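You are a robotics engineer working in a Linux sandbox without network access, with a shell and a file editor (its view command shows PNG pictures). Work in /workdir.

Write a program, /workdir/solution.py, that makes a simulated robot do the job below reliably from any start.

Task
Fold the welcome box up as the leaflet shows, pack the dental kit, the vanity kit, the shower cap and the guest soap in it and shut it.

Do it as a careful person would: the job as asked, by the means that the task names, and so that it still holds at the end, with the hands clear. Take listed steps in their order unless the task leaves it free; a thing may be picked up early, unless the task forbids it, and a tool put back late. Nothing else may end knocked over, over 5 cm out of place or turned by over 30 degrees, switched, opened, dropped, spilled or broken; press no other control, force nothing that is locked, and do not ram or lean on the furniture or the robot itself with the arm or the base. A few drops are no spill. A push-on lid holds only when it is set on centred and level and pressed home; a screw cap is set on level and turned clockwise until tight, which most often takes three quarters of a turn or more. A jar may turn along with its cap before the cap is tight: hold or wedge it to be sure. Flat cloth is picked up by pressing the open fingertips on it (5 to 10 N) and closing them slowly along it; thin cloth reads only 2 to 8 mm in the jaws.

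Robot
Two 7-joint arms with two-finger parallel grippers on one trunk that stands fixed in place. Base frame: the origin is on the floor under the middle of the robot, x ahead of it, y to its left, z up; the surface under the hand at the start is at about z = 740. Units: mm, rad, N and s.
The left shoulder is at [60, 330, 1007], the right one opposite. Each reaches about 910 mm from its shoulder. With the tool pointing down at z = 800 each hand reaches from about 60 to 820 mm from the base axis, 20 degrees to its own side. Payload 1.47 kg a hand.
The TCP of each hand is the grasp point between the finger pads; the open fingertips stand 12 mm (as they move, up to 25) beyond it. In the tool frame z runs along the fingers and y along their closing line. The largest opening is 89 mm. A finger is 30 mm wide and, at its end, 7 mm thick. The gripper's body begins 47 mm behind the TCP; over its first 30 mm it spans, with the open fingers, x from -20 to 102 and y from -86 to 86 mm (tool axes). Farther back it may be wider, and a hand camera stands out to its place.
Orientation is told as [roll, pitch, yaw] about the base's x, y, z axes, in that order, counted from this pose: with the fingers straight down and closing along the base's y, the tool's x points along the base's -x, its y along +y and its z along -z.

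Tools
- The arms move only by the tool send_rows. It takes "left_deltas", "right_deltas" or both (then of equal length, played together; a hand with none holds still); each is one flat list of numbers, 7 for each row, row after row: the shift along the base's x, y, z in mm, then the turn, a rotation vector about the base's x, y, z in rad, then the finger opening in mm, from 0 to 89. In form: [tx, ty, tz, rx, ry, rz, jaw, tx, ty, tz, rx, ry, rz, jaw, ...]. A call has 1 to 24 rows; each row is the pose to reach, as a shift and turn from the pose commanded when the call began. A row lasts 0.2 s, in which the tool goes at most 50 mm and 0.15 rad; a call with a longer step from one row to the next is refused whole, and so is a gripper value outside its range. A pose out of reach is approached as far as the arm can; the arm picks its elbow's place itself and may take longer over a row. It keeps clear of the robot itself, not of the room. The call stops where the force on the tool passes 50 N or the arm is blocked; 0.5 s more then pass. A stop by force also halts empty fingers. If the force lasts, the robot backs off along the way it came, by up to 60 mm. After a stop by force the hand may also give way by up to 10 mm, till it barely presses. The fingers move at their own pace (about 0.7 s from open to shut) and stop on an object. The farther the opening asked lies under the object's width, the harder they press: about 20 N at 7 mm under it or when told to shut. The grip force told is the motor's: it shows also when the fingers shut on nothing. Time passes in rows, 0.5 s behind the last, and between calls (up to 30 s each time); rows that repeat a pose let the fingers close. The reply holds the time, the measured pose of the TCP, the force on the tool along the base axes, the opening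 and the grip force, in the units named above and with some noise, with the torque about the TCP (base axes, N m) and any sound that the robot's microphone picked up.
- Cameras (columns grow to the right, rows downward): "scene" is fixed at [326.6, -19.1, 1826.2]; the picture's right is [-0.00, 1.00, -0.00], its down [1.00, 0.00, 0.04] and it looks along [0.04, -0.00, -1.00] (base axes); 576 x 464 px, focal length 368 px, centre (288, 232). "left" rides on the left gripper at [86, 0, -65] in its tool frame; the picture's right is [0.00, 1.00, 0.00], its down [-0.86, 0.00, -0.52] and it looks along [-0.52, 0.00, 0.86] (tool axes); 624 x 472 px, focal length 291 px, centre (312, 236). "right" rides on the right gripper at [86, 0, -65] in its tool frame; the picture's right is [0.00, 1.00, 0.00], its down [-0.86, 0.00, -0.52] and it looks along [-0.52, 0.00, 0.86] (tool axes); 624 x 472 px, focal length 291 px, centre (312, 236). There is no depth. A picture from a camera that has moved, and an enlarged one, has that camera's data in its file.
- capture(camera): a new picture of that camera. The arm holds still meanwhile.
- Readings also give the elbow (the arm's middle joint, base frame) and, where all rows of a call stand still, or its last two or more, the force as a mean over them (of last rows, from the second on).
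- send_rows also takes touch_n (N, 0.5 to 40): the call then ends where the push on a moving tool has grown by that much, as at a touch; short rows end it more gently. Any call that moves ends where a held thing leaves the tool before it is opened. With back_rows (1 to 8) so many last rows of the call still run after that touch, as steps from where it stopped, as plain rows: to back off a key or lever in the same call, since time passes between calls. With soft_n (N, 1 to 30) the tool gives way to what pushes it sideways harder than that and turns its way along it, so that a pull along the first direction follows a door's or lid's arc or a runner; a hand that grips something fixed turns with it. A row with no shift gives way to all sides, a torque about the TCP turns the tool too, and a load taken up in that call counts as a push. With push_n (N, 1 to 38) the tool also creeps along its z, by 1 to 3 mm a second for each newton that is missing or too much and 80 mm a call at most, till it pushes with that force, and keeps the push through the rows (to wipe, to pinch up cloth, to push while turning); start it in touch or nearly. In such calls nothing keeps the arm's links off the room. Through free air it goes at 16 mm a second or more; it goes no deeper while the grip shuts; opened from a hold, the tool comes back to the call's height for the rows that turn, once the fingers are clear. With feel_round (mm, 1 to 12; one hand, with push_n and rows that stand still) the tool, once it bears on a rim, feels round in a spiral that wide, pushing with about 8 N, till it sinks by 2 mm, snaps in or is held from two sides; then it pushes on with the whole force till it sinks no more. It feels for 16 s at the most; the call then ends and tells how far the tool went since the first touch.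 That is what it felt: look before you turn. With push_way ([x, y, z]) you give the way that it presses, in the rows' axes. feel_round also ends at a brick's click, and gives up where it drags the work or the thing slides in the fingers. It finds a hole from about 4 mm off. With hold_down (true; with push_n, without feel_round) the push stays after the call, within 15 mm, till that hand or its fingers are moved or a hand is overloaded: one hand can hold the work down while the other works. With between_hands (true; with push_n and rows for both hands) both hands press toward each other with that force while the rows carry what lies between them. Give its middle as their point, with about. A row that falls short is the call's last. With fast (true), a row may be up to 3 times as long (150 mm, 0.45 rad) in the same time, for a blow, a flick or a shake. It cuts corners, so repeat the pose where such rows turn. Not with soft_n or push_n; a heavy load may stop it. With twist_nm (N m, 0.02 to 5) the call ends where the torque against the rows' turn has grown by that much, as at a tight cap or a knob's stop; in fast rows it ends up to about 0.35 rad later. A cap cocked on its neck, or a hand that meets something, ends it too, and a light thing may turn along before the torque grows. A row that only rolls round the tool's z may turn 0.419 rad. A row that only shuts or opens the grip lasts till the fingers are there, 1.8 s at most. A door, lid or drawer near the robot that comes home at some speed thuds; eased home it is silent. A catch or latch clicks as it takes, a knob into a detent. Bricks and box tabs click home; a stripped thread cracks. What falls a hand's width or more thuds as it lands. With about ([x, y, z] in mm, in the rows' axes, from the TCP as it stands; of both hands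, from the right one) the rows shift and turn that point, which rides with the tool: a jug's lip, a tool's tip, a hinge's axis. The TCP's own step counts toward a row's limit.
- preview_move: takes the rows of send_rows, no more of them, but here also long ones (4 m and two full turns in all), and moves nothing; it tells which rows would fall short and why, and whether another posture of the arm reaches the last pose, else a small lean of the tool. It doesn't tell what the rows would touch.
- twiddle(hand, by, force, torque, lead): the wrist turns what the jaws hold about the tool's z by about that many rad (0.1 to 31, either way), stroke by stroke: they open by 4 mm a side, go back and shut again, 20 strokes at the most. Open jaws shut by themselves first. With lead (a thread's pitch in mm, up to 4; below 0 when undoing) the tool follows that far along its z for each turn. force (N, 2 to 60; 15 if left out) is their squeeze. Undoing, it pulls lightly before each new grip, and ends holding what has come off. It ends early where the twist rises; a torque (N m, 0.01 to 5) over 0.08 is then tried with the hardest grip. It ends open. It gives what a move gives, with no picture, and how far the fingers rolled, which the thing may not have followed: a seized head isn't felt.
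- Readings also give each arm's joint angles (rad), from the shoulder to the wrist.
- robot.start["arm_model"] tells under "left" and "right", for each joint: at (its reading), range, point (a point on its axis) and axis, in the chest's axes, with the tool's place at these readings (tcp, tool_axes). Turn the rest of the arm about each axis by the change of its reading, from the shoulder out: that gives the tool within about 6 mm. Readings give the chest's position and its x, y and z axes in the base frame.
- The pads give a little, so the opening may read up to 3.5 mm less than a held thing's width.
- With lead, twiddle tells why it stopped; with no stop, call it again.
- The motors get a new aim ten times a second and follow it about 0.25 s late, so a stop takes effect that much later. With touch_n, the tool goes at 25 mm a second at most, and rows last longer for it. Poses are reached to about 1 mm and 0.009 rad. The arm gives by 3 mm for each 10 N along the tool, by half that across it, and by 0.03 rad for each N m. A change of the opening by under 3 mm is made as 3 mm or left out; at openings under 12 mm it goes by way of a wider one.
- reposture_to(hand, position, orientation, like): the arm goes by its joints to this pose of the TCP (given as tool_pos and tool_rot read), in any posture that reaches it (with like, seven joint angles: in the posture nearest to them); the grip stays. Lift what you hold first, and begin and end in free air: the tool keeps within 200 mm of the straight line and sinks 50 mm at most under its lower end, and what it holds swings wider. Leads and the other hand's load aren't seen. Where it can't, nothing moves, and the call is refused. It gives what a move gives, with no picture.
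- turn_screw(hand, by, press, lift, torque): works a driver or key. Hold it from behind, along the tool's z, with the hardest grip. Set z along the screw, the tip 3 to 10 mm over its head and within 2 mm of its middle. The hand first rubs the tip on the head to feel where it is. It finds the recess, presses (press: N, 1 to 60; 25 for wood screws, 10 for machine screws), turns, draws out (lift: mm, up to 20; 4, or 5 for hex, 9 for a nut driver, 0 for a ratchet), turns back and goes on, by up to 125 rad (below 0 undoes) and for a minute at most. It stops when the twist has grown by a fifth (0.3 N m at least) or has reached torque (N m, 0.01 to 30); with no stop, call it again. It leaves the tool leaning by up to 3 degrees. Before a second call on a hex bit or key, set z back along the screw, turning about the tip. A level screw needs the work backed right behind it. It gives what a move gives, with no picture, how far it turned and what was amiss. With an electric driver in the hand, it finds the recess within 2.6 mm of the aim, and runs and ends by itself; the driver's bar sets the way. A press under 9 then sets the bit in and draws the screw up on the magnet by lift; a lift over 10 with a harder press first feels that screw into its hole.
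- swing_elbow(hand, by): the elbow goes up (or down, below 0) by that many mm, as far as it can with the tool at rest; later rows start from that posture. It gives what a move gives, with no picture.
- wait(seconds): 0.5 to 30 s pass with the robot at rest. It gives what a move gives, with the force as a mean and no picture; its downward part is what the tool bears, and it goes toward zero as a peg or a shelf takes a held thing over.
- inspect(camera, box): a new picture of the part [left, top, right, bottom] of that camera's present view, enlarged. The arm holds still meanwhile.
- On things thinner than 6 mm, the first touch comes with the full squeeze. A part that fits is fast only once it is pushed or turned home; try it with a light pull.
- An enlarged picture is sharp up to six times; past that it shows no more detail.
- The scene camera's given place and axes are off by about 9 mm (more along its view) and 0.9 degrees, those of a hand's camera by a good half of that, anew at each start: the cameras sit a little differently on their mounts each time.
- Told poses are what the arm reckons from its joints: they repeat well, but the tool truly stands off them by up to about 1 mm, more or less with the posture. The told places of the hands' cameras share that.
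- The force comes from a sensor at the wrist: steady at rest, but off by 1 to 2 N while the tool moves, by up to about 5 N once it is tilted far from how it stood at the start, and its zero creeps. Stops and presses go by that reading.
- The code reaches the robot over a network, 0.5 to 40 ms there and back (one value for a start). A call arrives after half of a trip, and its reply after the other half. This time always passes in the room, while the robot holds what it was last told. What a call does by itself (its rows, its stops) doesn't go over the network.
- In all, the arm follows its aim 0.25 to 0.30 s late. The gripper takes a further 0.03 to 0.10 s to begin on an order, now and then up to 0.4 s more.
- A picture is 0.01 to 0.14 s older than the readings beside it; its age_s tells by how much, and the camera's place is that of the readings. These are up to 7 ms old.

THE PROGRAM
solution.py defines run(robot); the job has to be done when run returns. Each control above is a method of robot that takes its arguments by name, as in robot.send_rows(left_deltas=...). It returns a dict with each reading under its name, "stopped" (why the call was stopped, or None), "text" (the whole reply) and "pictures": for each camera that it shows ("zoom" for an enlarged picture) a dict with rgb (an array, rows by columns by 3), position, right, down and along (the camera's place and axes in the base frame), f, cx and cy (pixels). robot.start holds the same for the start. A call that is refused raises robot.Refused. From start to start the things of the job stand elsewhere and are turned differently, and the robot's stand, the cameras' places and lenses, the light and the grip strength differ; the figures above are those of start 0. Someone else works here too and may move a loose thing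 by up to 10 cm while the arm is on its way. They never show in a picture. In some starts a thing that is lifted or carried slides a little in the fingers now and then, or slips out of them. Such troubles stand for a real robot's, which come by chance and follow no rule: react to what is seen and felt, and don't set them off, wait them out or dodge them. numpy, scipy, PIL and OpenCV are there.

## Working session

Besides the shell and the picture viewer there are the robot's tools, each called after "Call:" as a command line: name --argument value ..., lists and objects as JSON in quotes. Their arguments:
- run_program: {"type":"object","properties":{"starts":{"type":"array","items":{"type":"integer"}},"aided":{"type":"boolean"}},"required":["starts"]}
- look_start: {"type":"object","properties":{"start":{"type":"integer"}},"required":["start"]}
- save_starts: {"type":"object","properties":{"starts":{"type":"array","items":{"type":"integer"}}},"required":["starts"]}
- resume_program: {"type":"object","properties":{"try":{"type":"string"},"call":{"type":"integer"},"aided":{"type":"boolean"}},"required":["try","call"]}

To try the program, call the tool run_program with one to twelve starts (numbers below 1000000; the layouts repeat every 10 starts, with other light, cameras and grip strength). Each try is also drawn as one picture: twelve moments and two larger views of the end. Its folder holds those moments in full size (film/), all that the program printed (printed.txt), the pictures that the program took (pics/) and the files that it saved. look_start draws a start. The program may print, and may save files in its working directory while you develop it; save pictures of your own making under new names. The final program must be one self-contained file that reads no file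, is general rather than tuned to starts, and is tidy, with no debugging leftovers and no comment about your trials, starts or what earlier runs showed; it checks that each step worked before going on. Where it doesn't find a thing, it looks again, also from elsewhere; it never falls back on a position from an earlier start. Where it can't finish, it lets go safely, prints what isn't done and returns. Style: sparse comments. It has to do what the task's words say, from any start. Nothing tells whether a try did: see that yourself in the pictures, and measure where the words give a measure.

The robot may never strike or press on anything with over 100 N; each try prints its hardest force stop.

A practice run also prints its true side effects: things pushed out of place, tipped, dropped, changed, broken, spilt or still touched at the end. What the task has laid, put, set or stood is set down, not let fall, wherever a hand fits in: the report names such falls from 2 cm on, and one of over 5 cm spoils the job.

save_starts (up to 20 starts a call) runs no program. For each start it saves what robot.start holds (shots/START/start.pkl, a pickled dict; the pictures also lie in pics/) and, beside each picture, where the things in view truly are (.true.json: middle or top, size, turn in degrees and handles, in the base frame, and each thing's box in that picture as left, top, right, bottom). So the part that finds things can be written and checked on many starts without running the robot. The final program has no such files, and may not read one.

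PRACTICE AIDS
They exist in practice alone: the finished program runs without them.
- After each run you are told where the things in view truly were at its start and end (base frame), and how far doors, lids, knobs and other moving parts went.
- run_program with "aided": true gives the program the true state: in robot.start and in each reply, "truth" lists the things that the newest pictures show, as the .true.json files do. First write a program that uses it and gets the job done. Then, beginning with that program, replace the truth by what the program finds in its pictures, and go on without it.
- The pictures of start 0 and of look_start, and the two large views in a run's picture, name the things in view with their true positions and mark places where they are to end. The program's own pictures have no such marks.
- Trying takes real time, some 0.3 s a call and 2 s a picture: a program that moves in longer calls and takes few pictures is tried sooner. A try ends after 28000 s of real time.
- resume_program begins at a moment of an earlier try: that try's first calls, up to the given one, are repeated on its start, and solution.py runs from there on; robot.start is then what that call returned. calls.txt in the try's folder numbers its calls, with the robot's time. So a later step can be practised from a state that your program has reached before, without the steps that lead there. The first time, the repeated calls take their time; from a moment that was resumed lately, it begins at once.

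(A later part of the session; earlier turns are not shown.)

Call:
run_program --starts '[1]' --aided true

```text
start 1: the program crashed; ended at 3 s after 2 calls; force stops 0; side effects: none; picture: runs/036_start1/film.png
truly, at the start (base frame, mm): welcome box middle [532.0, -36.0, 741.0], turned -99.0 degrees; dental kit middle [653.0, -293.0, 749.0], turned -50.0 degrees; welcome box inside top [533.0, -37.0, 742.0], turned -99.0 degrees; vanity kit middle [532.0, -319.0, 749.0], turned 63.0 degrees; shower cap middle [671.0, 208.0, 749.0], turned -153.0 degrees; guest soap middle [515.0, 182.0, 749.0], turned 1.0 degrees; welcome box right front ear middle [418.0, -142.0, 741.0], turned to -0.0 degrees (shut 90.0, open 0.0); welcome box right side middle [514.0, -157.0, 741.0], turned to 0.0 degrees (shut 90.0, open 0.0); welcome box right back ear middle [608.0, -171.0, 741.0], turned to 0.0 degrees (shut 90.0, open 0.0); welcome box left front ear middle [455.0, 99.0, 741.0], turned to -0.0 degrees (shut 90.0, open 0.0); welcome box front wall middle [438.0, -22.0, 741.0], turned to -0.0 degrees (shut 90.0, open 0.0); welcome box wall top middle [410.0, -18.0, 741.0], turned to -0.0 degrees (shut 90.0, open 0.0); welcome box inner wall middle [382.0, -13.0, 741.0], turned to -0.0 degrees (shut 90.0, open 0.0); welcome box left side middle [551.0, 84.0, 741.0], turned to 0.0 degrees (shut 90.0, open 0.0); welcome box back wall middle [627.0, -51.0, 741.0], turned to -0.0 degrees (shut 90.0, open 0.0); welcome box right lid wing middle [704.0, -177.0, 741.0], turned to 0.0 degrees (shut 90.0, open 0.0)
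truly, at the end (base frame, mm): welcome box middle [532.0, -36.0, 741.0], turned -99.0 degrees; dental kit middle [653.0, -293.0, 749.0], turned -50.0 degrees; welcome box inside top [533.0, -37.0, 742.0], turned -99.0 degrees; vanity kit middle [532.0, -319.0, 749.0], turned 63.0 degrees; shower cap middle [671.0, 208.0, 749.0], turned -153.0 degrees; guest soap middle [515.0, 182.0, 749.0], turned 1.0 degrees
truly, parts that move: welcome box right front ear turns from 90 (shut) to 0 (open) degrees: -0 at the start, -0 to -0 on the way, -0 at the end; welcome box right side turns from 90 (shut) to 0 (open) degrees: 0 at the start, 0 to 0 on the way, 0 at the end; welcome box right back ear turns from 90 (shut) to 0 (open) degrees: 0 at the start, 0 to 0 on the way, 0 at the end; welcome box left front ear turns from 90 (shut) to 0 (open) degrees: -0 at the start, -0 to -0 on the way, -0 at the end; welcome box front wall turns from 90 (shut) to 0 (open) degrees: -0 at the start, -0 to -0 on the way, -0 at the end; welcome box wall top turns from 90 (shut) to 0 (open) degrees: -0 at the start, -0 to -0 on the way, -0 at the end; welcome box inner wall turns from 90 (shut) to 0 (open) degrees: -0 at the start, -0 to -0 on the way, -0 at the end; welcome box left side turns from 90 (shut) to 0 (open) degrees: 0 at the start, 0 to 0 on the way, 0 at the end
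Traceback (most recent call last):
  File "solution.py", line 1338, in run
    if not job.attempt(label,step,TRIES): print('Not done:',label); break
           ~~~~~~~~~~~^^^^^^^^^^^^^^^^^^
  File "solution.py", line 1259, in attempt
    step()
    ~~~~^^
  File "solution.py", line 796, in survey
    scene = eyes.capture('scene')
  File "solution.py", line 603, in capture
    view = self.view(camera, self.arms.call('capture', camera=camera)['pictures'][camera])
                             ~~~~~~~~~~~~~~^^^^^^^^^^^^^^^^^^^^^^^^^^
  File "solution.py", line 1298, in call
    o=f"{NC[0]} {r['clock']:.1f} {control[:4]} {'/'.join(who)}"
                 ~^^^^^^^^^
KeyError: 'clock'
```

```bash
cd /workdir && ls && wc -l src/*.py && cat src/z_debug.py && cat build.py
```

```text
__pycache__
build.py
exp
kin.py
mk.sh
mont.py
pics
runs
shots
solution.py
src
start0
t_cal.py
t_col.py
t_edge.py
t_item.py
t_res.py
tmp
vis.py
  190 src/a_geometry.py
  246 src/b_vision.py
  180 src/c_arms.py
  112 src/d_poses.py
  546 src/e_job.py
   68 src/z_debug.py
 1342 total

# ======== DEV ONLY ========
import pickle, traceback
RESUME = None
TRIES = 1
STOP_AFTER = None
SHORT = {'front':'front wall','top':'wall top','inner':'inner wall','back':'back wall','flap':'lid flap','left wing':'left lid wing','right wing':'right lid wing'}
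PIV={'left side':(-96,0),'right side':(96,0),'front wall':(0,-69.5),'back wall':(0,69.5),'welcome box':(0,0)}
LOG=open('log.txt','w'); NC=[0]; TR={}; LAST={}
def log(*a): print(*a,file=LOG); LOG.flush()
def ab(k): return ''.join(w[0] for w in k.split()).upper() if ' ' in k else k[:3]
def true_angles(t): return {k:t[SHORT.get(k,k)]['now'] for k in FLAT if SHORT.get(k,k) in t}
def true_pose(t):
    ks=[k for k in PIV if k in t]
    if len(ks)<2: return None
    A=np.array([PIV[k] for k in ks],float);W=np.array([t[k].get('pivot',t[k]['centre'])[:2] for k in ks]); a=A-A.mean(0); w=W-W.mean(0)
    yaw=np.degrees(np.arctan2((a[:,0]*w[:,1]-a[:,1]*w[:,0]).sum(),(a*w).sum()))
    return (*(W.mean(0)-rot((0,0,yaw))[:2,:2]@A.mean(0)),yaw)
_call=Arms.call
def call(self,control,**kw):
    r=_call(self,control,**kw); NC[0]+=1
    t={x['name'].replace('welcome box ',''):x for x in r.get('truth',[])}; TR.update(t)
    who=[f.name for f in traceback.extract_stack() if f.name not in('call','send','move','go','travel','run','attempt','<module>','<lambda>','wrapper','dev_run')][-2:]
    o=f"{NC[0]} {r['clock']:.1f} {control[:4]} {'/'.join(who)}"
    for h in SIGN:
        if h+'_deltas' in kw: o+=f" |{h[0]} {np.round(r[h+'_tool_pos']).astype(int).tolist()} F={np.round(r[h+'_contact_force'],1).tolist()} w={r[h+'_gripper_width']}"
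    if control in('send_rows','wait'):
        A={k:round(v) for k,v in true_angles(t).items()}; o+=' '+' '.join(f'{ab(k)}={v}' for k,v in A.items() if abs(v-LAST.get(k,0))>=2)
        LAST.update({k:v for k,v in A.items() if abs(v-LAST.get(k,0))>=2})
    if r['stopped']: o+=' STOP '+r['stopped'][:110]
    for k in r:
        if 'reach' in k or 'heard' in k: o+=f' NOTE {k} {r[k]}'
    log(o); return r
Arms.call=call
_obs=Job.observe; OBS=[]
def observe(self,*hands,folds=()):
    before=dict(self.box); TR.clear(); n0=NC[0]
    try: box=_obs(self,*hands,folds=folds)
    finally: OBS.append(dict(n0=n0,n1=NC[0],before=before,after=dict(self.box),folds=folds,truth=dict(TR),hands=hands,solids={h:self.arms.solids(h) for h in SIGN},mounts=dict(self.eyes.mounts))); pickle.dump(OBS,open('obs.pkl','wb'))
    p=true_pose(TR); A=true_angles(TR)
    log('   OBS',np.round([box['x'],box['y'],box['yaw']],1).tolist(),'err',p and np.round([box['x']-p[0],box['y']-p[1],wrap(box['yaw']-p[2])],1).tolist(),' '.join(f"{ab(k)}={box[k]:.0f}/{A.get(k,np.nan):.0f}" for k in FLAT if k in folds or abs(box[k]-A.get(k,box[k]))>6))
    return box
Job.observe=observe
_find=find_item
def find_item(view,name,region,z=0.0):
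    f=_find(view,name,region,z); t=TR.get(name)
    log('   ITEM',name,view.camera,f and (np.round([f['x'],f['y'],f['yaw'],f['score'],f['share']],2).tolist(), t and np.round([f['x']-t['centre'][0],f['y']-t['centre'][1],wrap(f['yaw']-t['yaw'],180),t['tilt']],1).tolist()))
    return f
_off=Job.offset_in_hand
def offset_in_hand(self,hand,name):
    o=_off(self,hand,name); t=TR.get(name); P=self.arms.pose(hand)[0]
    log('   INHAND',name,o.round(1).tolist(),t and ((vec(*t['centre'])-P+UP*(7+tip_length(ITEMS[name][1])-ITEMS[name][2]/2)).round(1).tolist(),t['tilt']))
    return o
Job.offset_in_hand=offset_in_hand
def run(robot):
    job=Job(robot); steps=job.steps(); first=0; SN={}
    if RESUME:
        first=RESUME['step']; NC[0]=RESUME['call']; job.box,job.items,job.edge,job.edge_slope,job.holder=RESUME['job']; job.eyes.mounts.update(RESUME['mounts'])
        job.arms.goal={h:(np.array(p),np.array(q),j) for h,(p,q,j) in RESUME['goal'].items()}; job.eyes.capture('scene')
    for i,(label,step) in list(enumerate(steps))[first:]:
        pl=lambda d:d and {k:float(v) for k,v in d.items()}
        SN[i]=dict(step=i,call=NC[0],job=(pl(job.box),{k:pl(v) for k,v in job.items.items()},job.edge and float(job.edge),float(job.edge_slope),job.holder),mounts=pl(job.eyes.mounts),goal={h:(p.tolist(),q.tolist(),float(j)) for h,(p,q,j) in job.arms.goal.items()})
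        pickle.dump(SN,open('snaps.pkl','wb')); log('=====',i,label,'call',NC[0])
        if not job.attempt(label,step,TRIES): print('Not done:',label); break
        if STOP_AFTER==i: break
    job.eyes.capture('scene'); job.eyes.capture(RIGHT); job.eyes.capture(LEFT)
    print('edge',job.edge,'end',{ab(k):round(v) for k,v in true_angles(TR).items()})
    log('END',{ab(k):round(v) for k,v in true_angles(TR).items()},{n:(job.B.local(vec(*TR[n]['centre'])).round().tolist(),TR[n]['tilt']) for n in ITEMS if n in TR})
#!/usr/bin/env python3
# build.py final | dev [tries=N] [stop=N] [resume=RUNDIR:STEP]
import sys,glob,pickle,py_compile
src=''.join(open(f).read() for f in sorted(glob.glob('/workdir/src/[a-y]_*.py')))
if sys.argv[1]=='dev':
    src+=open('/workdir/src/z_debug.py').read(); o=dict(a.split('=') for a in sys.argv[2:])
    if 'tries' in o: src+=f"TRIES={o['tries']}\n"
    if 'stop' in o: src+=f"STOP_AFTER={o['stop']}\n"
    if 'resume' in o:
        d,k=o['resume'].split(':'); s=pickle.load(open(f'/workdir/runs/{d}/snaps.pkl','rb'))[int(k)]; src+=f'RESUME={s!r}\n'; print('resume try',d,'call',s['call'])
    if 'extra' in o: src+=open(o['extra']).read()
open('/workdir/solution.py','w').write(src); py_compile.compile('/workdir/solution.py',doraise=True)
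```

```bash
cd /workdir && cat src/a_geometry.py src/c_arms.py src/d_poses.py
```

```text
"""Fold the welcome box, pack the four amenities and shut it.

Box frame: origin on the table under the floor's middle, X to the right, Y toward
the lid, Z up. Lengths are in mm, angles in degrees.
"""
import cv2
import numpy as np
from scipy.spatial.transform import Rotation

TABLE = 740.0
LEFT, RIGHT = 'left', 'right'
SIGN = {RIGHT: 1, LEFT: -1}
OTHER = {RIGHT: LEFT, LEFT: RIGHT}
UP = np.array([0.0, 0.0, 1.0])


class Trouble(Exception):
    """A step did not work out."""


# ---------------------------------------------------------------- geometry

def vec(*a):
    return np.array(a, float)


def unit(v):
    return np.asarray(v, float) / max(np.linalg.norm(v), 1e-9)


def sin(a):
    return np.sin(np.radians(a))


def cos(a):
    return np.cos(np.radians(a))


def wrap(a, period=360):
    return (a + period / 2) % period - period / 2


def rot(v):
    """Rotation matrix of a rotation vector in degrees."""
    a = np.linalg.norm(v)
    x, y, z = unit(v)
    K = np.array([[0, -z, y], [z, 0, -x], [-y, x, 0]])
    return np.eye(3) + sin(a) * K + (1 - cos(a)) * K @ K


def rotvec(R):
    return Rotation.from_matrix(R).as_rotvec()


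def axes(z, x):
    z = unit(z)
    x = unit(x - z * (x @ z))
    return np.stack([x, np.cross(z, x), z], 1)


def tip_length(jaw):
    """How far the fingertips stand beyond the TCP at an opening."""
    q = np.linspace(0.87, 0, 60)
    opening = 2 * (9 + 35.465 * np.cos(q) - 42.039 * np.sin(q))
    return float(np.interp(jaw, opening, 35.465 * np.sin(q) + 42.039 * np.cos(q) - 29.9))


class Frame:
    def __init__(self, origin, R):
        self.origin, self.R = origin, R

    @staticmethod
    def on_table(x, y, yaw):
        return Frame(vec(x, y, TABLE), rot((0, 0, yaw)))

    @property
    def yaw(self):
        return np.degrees(np.arctan2(self.R[1, 0], self.R[0, 0]))

    def point(self, *p):
        return self.origin + self.R @ vec(*p)

    def way(self, *d):
        return self.R @ vec(*d)

    def world(self, points):
        return self.origin + points @ self.R.T

    def local(self, points):
        return (points - self.origin) @ self.R

    def shifted(self, *p):
        return Frame(self.point(*p), self.R)

    def hinged(self, pivot, turn):
        R = self.R @ rot(turn)
        return Frame(self.point(*pivot) - R @ vec(*pivot), R)

    def tilted(self, a):
        return Frame(self.origin, self.R @ rot((a, 0, 0)))

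    def lid(self, opening):
        """Lid frame (Y along the lid, Z inward): the back wall takes the first 90 degrees."""
        wall = self.shifted(0, 69.5, 1).tilted(min(opening, 90))
        return wall.shifted(0, 51.5, 0).tilted(max(opening - 90, 0))

    def aim(self, hand, p, roll=0, lean=0, pitch=0, jaw=0, offset=(0, 0)):
        """Hand pose with the fingertips at p; X counts toward the hand's own side.

        At roll 0 the jaws close along X, at 90 along Y. Lean tips the wrist outward,
        pitch toward the front. The offset, in tool x and y, is the point that is put at p.
        """
        M = self.R @ np.diag([SIGN[hand], 1, 1])
        L = M @ rot((0, lean, 0)) @ rot((pitch, 0, 0))
        x, y, z = L @ vec(sin(roll), cos(roll), 0), L @ vec(cos(roll), -sin(roll), 0), -L @ UP
        tcp = self.origin + M @ vec(*p) - offset[0] * x - offset[1] * y - tip_length(jaw) * z
        return tcp, axes(z, x), jaw


BENCH = Frame.on_table(0, 0, -90)


def mirrored(half):
    return half + [(-x, y) for x, y in half[::-1]]


def make_panels():
    """name: (parent, point on the crease, crease axis, outline on the flat blank)"""
    panels = {
        'floor': (None, None, None, mirrored([(96, -69.5), (96, 69.5)])),
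        'front': ('floor', (0, -69.5, 1), (-1, 0, 0), mirrored([(96, -121.5), (96, -69.5)])),
        'top': ('front', (0, -121.5, 1), (-1, 0, 0), mirrored([(93.5, -126), (93.5, -121.5)])),
        'inner': ('top', (0, -126, 1), (-1, 0, 0), mirrored(
            [(36, -177), (38, -179), (68, -179), (70, -177), (90.5, -177), (93.5, -126)])),
        'back': ('floor', (0, 69.5, 1), (1, 0, 0), mirrored([(96, 69.5), (96, 121)])),
        'lid': ('back', (0, 121, 1), (1, 0, 0), mirrored([(92.5, 121), (92.5, 253)])),
        'flap': ('lid', (0, 253, 1), (1, 0, 0), mirrored([(88, 253), (76, 297)])),
    }
    side = [(96, -67.5), (148, -67.5), (148, 67.5), (96, 67.5)]
    wing = [(92.5, 126), (100.5, 128), (111.5, 136), (124.5, 151), (137, 175), (137, 230.5), (92.5, 248)]
    for hand, s in SIGN.items():
        panels[f'{hand} side'] = ('floor', (s * 96, 0, 1), (0, -s, 0), [(s * x, y) for x, y in side])
        panels[f'{hand} wing'] = ('lid', (s * 92.5, 0, 1), (0, -s, 0), [(s * x, y) for x, y in wing])
        for end, e, tip in (('front', -1, 127), ('back', 1, 124)):
            ear = [(98, 67.5), (146.5, 67.5), (146.5, tip - 20), (136.5, tip), (98, tip)]
            panels[f'{hand} {end} ear'] = (
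                f'{hand} side', (0, e * 67.5, 1), (e, 0, 0), [(s * x, e * y) for x, y in ear])
    return {k: (*v[:3], np.array([(x, y, 1) for x, y in v[3]], float)) for k, v in panels.items()}


PANELS = make_panels()
FLAT = {name: 0.0 for name in PANELS if name != 'floor'}

# length, width, height
ITEMS = {
    'dental kit': (150, 30, 19),
    'vanity kit': (84, 42, 18),
    'shower cap': (66, 44, 18),
    'guest soap': (58, 40, 19),
}


def frame_of(state):
    return Frame.on_table(state['x'], state['y'], state['yaw'])


def panel_frames(state):
    frames = {'floor': frame_of(state)}
    for name, (parent, pivot, axis, _) in PANELS.items():
        if parent:
            frames[name] = frames[parent].hinged(pivot, vec(*axis) * state[name])
    return frames


def box_faces(state, eye):
    """The face of each panel that is turned to the eye."""
    faces = []
    for name, F in panel_frames(state).items():
        faces.append(F.world(PANELS[name][3] + UP * np.sign(F.local(eye)[2] - 1)))
    return faces


def item_faces(name, state, top_only=False):
    length, width, height = ITEMS[name]
    F = frame_of(state).shifted(0, 0, state['z'])
    foot = np.array([(x, y, 0) for x, y in mirrored([(length / 2, -width / 2), (length / 2, width / 2)])])
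    top = foot + UP * height
    sides = [np.array([foot[i - 1], foot[i], top[i], top[i - 1]]) for i in range(4)]
    return [F.world(face) for face in [top] + ([] if top_only else sides)]


# ---------------------------------------------------------------- arms

def split_turn(hand, Q):
    """Tilt of the tool from the vertical (a rotation vector) and its roll."""
    axis = np.cross(-UP, Q[:, 2])
    tilt = unit(axis) * np.degrees(np.arctan2(np.linalg.norm(axis), -Q[2, 2]))
    x = rot(-tilt) @ Q[:, 0]
    return tilt, wrap(np.degrees(np.arctan2(-SIGN[hand] * x[1], x[0])) + 40) - 40


def join_turn(hand, tilt, roll):
    return rot(tilt) @ axes(-UP, vec(cos(roll), -SIGN[hand] * sin(roll), 0))


def upright(hand, position, roll, jaw=89):
    return vec(*position), join_turn(hand, np.zeros(3), roll), jaw


def moved(pose, shift=(0, 0, 0), jaw=None):
    return pose[0] + shift, pose[1], pose[2] if jaw is None else jaw


def rows_between(hand, start, goal, step=45, least=1):
    (tilt0, roll0), (tilt1, roll1) = split_turn(hand, start[1]), split_turn(hand, goal[1])
    turn = np.hypot(np.linalg.norm(tilt1 - tilt0), roll1 - roll0)
    n = int(np.ceil(max(least, np.linalg.norm(goal[0] - start[0]) / step, turn / 7.8)))
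    while True:
        rows = [(start[0] + (goal[0] - start[0]) * t,
                 join_turn(hand, tilt0 + (tilt1 - tilt0) * t, roll0 + (roll1 - roll0) * t), goal[2])
                for t in np.arange(1, n + 1) / n]
        if all(np.linalg.norm(rotvec(b[1] @ a[1].T)) < 0.148 for a, b in zip([start] + rows, rows)):
            return rows
        n += 1


def corners(xs, ys, zs):
    return np.array([(x, y, z) for x in xs for y in ys for z in zs], float)


def arm_solids(tool, jaw, elbow):
    """Convex pieces that enclose an arm, for masking it out of pictures."""
    tip = tip_length(jaw)
    solids = [np.vstack([corners((-17, 17), s * vec(jaw / 2 - 2, jaw / 2 + 14), [tip + 2]),
                         corners((-17, 17), s * vec(jaw / 2 - 2, jaw / 2 + 34), [tip - 62])]) for s in (-1, 1)]
    solids.append(corners((-22, 22), (-jaw / 2 - 40, jaw / 2 + 40), (tip - 58, -75)))
    solids += [corners((-42, 42), (-55, 55), (-75, -170)), corners((20, 105), (-22, 22), (-45, -130)),
               corners((-60, 60), (-60, 60), (-170, -310))]
    ball = corners(*[(-70, 70)] * 3)
    return [tool.world(s) for s in solids] + [np.vstack([ball + tool.point(0, 0, -280), ball + elbow])]


class Slip(Trouble):
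    """What was held has left the fingers."""


class Arms:
    """Both arms. A pose is (TCP, tool axes, opening)."""

    def __init__(self, robot):
        self.robot, self.reply = robot, dict(robot.start)
        self.goal = {hand: (*self.pose(hand), min(self.width(hand), 89)) for hand in SIGN}

    def call(self, control, **arguments):
        try:
            reply = getattr(self.robot, control)(**arguments)
        except self.robot.Refused as refusal:
            raise Trouble(f'the robot refused a call ({refusal})')
        self.reply.update(reply)
        return reply

    def pose(self, hand):
        turn = Rotation.from_euler('xyz', self.reply[f'{hand}_tool_rot']).as_matrix()
        return vec(*self.reply[f'{hand}_tool_pos']), turn @ np.diag([-1, 1, -1])

    def width(self, hand):
        return max(float(self.reply[f'{hand}_gripper_width']), 0)

    def solids(self, hand):
        return arm_solids(Frame(*self.pose(hand)), self.width(hand), vec(*self.reply[f'{hand}_elbow']))

    def sync(self, hand):
        self.goal[hand] = (*self.pose(hand), self.goal[hand][2])

    def wait(self, seconds):
        self.call('wait', seconds=seconds)

    def send(self, rows, **options):
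        """One call of up to 24 rows a hand; returns why it ended early, if it did."""
        deltas = {}
        for hand, poses in rows.items():
            P, Q, _ = self.goal[hand]
            deltas[f'{hand}_deltas'] = [float(x) for p, q, jaw in poses
                                        for x in (*(p - P), *rotvec(q @ Q.T), np.clip(jaw, 0, 89))]
        reply = self.call('send_rows', **deltas, **options)
        end = reply['stopped'] or next((key for key in reply if 'reach' in key), '')
        for hand, poses in rows.items():
            self.goal[hand] = poses[-1]
            if end or 'push_n' in options:
                self.sync(hand)
        return end

    def move(self, routes, step=45, least=1, carrying=False, **options):
        """Take each hand through its poses; True if a touch ended the move."""
        paths = {}
        for hand, poses in routes.items():
            starts = [self.goal[hand]] + poses
            paths[hand] = [row for a, b in zip(starts, poses) for row in rows_between(hand, a, b, step, least)]
        while paths:
            n = min(24, max(map(len, paths.values())))
            end = self.send({hand: (path + path[-1:] * n)[:n] for hand, path in paths.items()}, **options)
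            if 'left the tool' in end:
                if carrying:
                    raise Slip('the grip was lost')
                for hand, path in paths.items():
                    here = self.goal[hand]
                    k = np.argmin([np.linalg.norm(row[0] - here[0]) for row in path[:n]])
                    paths[hand] = rows_between(hand, here, path[k], step) + path[k + 1:]
            elif 'touch_n' in options and 'as much as was asked' in end:
                return True
            elif end:
                raise Trouble(f'a move ended early ({end})')
            else:
                paths = {hand: path[n:] for hand, path in paths.items() if len(path) > n}
        return False

    def go(self, hand, *poses, **options):
        return self.move({hand: list(poses)}, **options)

    def travel(self, goals, height=860, **options):
        """Up, across and down."""
        routes = {}
        for hand, goal in goals.items():
            here, level = self.goal[hand], max(height, goal[0][2])
            rise, drop = level - here[0][2], level - goal[0][2]
            routes[hand] = ([moved(here, rise * UP)] * bool(rise > 1) + [moved(goal, drop * UP)]
                            + [goal] * bool(drop > 1))
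        self.move(routes, **options)

    def grip(self, hand, opening):
        self.go(hand, moved(self.goal[hand], jaw=opening), least=2)
        return self.width(hand)

    def bear_down(self, hand, force):
        end = self.send({hand: [self.goal[hand]] * 3}, push_n=force, push_way=[0, 0, -1], hold_down=True)
        if end:
            raise Trouble(f'pressing down ended early ({end})')

    def lift(self, hand, height=70):
        self.go(hand, moved(self.goal[hand], height * UP))
        self.sync(hand)


class Eyes:
    def __init__(self, arms):
        self.arms = arms
        self.mounts = {(camera, i): 0.0 for camera in ('scene', LEFT, RIGHT) for i in range(8)}
        self.overview = None

    def view(self, camera, picture):
        view = View(picture, camera, self.mounts)
        for hand in SIGN:
            view.hide(self.arms.solids(hand)[:3 if hand == camera else None])
        return view

    def capture(self, camera):
        view = self.view(camera, self.arms.call('capture', camera=camera)['pictures'][camera])
        if camera == 'scene':
            self.overview = view
        return view

    def close_up(self, box):
        """The part of the scene camera's view around the box, enlarged."""
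        uv = self.overview.project(np.vstack(box_faces(box, self.overview.told.origin)))
        size = vec(*self.overview.shape[::-1])
        half = size * min(((np.ptp(uv, axis=0) / 2 + 22) / size).max(), 0.5)
        middle = np.clip((uv.min(0) + uv.max(0)) / 2, half, size - half)
        part = [int(x) for x in (*(middle - half), *(middle + half))]
        return self.view('scene', self.arms.call('inspect', camera='scene', box=part)['pictures']['zoom'])


# ---------------------------------------------------------------- hand poses

BASE_FRONT = 185
FINGERTIP = np.array([(x, s * y, z) for x in (-15, 15) for s in (-1, 1) for y, z in ((7, 0), (12, -9))], float)


def floor_hold(B, hand, roll=90, jaw=89, lean=8):
    return B.aim(hand, (48, 0, 2), roll=roll, lean=lean, jaw=jaw)


def side_station(hand, edge):
    """Where a side wall overhangs the table's edge while the blank clears the robot's base."""
    outline = np.vstack([panel[3] for panel in PANELS.values()])
    for turn in range(14, 90, 2):
        B = Frame.on_table(edge - 14 + 136 * sin(turn) + 47 * cos(turn), 0, -90 - SIGN[hand] * turn)
        if B.world(outline)[:, 0].min() > BASE_FRONT:
            break
    return B


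def front_station(edge):
    return Frame.on_table(np.clip(497, edge + 110, edge + 150), 0, -90)


def next_stage(B, goal, edge):
    """The next place on the way to goal: long turns are made in the middle of the table."""
    turn = wrap(goal.yaw - B.yaw)
    if abs(turn) < 85:
        return goal
    hub = vec(edge + 200, 0, TABLE)
    far = np.linalg.norm(B.point(0, 59, 0) - hub) > 50
    return Frame(hub, rot((0, 0, B.yaw + np.sign(turn) * (5 if far else 60)))).shifted(0, -59, 0)


def slide_path(start, goal):
    """The blank only turns while it slides, so a turn on the spot is made in small circles."""
    turn = wrap(goal.yaw - start.yaw)
    a, b = start.point(0, 59, 0), goal.point(0, 59, 0)
    distance = np.linalg.norm(goal.origin - start.origin)
    laps = np.ceil(abs(turn) / 18) if abs(turn) > 1.5 + 0.1 * distance else 0
    n = int(max(8 * laps, distance / 18 + 1, abs(turn) / 3 + 1))
    return [Frame(a + (b - a) * t + 18 * vec(1 - cos(360 * laps * t), sin(360 * laps * t), 0),
                  rot((0, 0, start.yaw + turn * t))).shifted(0, -59, 0) for t in np.arange(1, n + 1) / n]


def side_tip(B, hand, X, Y, Z):
    return B.aim(hand, (X, Y, Z), lean=30, offset=(0, -7))


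def side_push(B, hand, angle, Y=0):
    if angle < 60:
        return side_tip(B, hand, 89.5 + 51 * cos(angle), Y, 51 * sin(angle) - 11.3)
    p = (96 + 40 * cos(angle) + sin(angle), Y, 1 + 40 * sin(angle) - cos(angle))
    return B.aim(hand, p, lean=30, offset=(0, -7 if angle < 120 else 7))


def ear_push(B, hand, end, angle, radius=44, gap=0, Z=10):
    along, out = vec(-sin(angle), end * cos(angle), 0), vec(cos(angle), end * sin(angle), 0)
    p = vec(96, end * 67.5, Z) + radius * along + out * (1 + gap + 15 * abs(out[0]) + 8 * abs(out[1]))
    return B.aim(hand, p, roll=90, lean=12 * out[0], pitch=-12 * out[1])


def front_tip(B, Y, Z, pitch=30, jaw=0, back=7):
    """The right hand with its rear finger at (Y, Z)."""
    return B.aim(RIGHT, (18, Y, Z), roll=90, pitch=pitch, jaw=jaw, offset=(0, -jaw / 2 - back))


def front_roll(B, angle, radius, pitch, jaw=None):
    """The rear finger on the inner wall, which hangs angle below the level from the wall's top."""
    skin = 1 + 2.2 * max(sin(angle), 0)
    Y = -67.3 + radius * cos(angle) + skin * sin(angle)
    Z = 53.5 - radius * sin(angle) + skin * cos(angle)
    return front_tip(B, Y, Z, pitch, jaw or (Y + 72) / cos(pitch), back=7 * (angle < -pitch))


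def lid_grip(L, hand, X, jaw=0, inward=0):
    return L.aim(hand, (X, 80, inward), lean=90, jaw=jaw)


def wing_push(L, hand, angle, radius=34, gap=0):
    X = 92.5 + radius * cos(angle) + (1 + gap) * sin(angle)
    Z = radius * sin(angle) - (1 + gap) * cos(angle) - np.interp(angle, [0, 25, 80, 100], [12, 7, 7, 0])
    return lid_grip(L, hand, X, 50, Z - 25)


def flap_push(L, angle, radius=32, gap=0):
    Y = 132 + radius * cos(angle) + (1 + gap) * sin(angle)
    Z = radius * sin(angle) - (1 + gap) * cos(angle) - np.interp(angle, [0, 29, 80, 100], [12, 7, 7, -7])
    return L.aim(RIGHT, (50, Y, Z), roll=90, pitch=-90)


def under_lid(B, opening):
    L, Q = B.lid(opening), B.aim(RIGHT, (0, 0, 0), lean=90)[1]
    out = L.way(0, 0, -1)
    return L.point(52, 112, -1) + out * np.max(-FINGERTIP @ Q.T @ out) - tip_length(0) * Q[:, 2], Q, 0


def lid_cradle(B, opening, flap, radius=26):
    """One finger on the lid's outer face and one on the flap's."""
    span = vec(28 + radius * cos(flap) + sin(flap), 1 + radius * sin(flap) - cos(flap))
    jaw = np.linalg.norm(span)
    F = B.lid(opening).shifted(0, 104, -1).tilted(-np.degrees(np.arctan2(*span)))
    return F.aim(RIGHT, (52, 15, jaw / 2), lean=90, jaw=jaw)


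def item_grip(hand, name, item, roll=None):
    if roll is None:
        roll = wrap(-SIGN[hand] * item['yaw'] - 10, 180) + 10
    width = ITEMS[name][1]
    return upright(hand, (item['x'], item['y'], TABLE + item['z'] + 7 + tip_length(width)), roll, width - 5)
```

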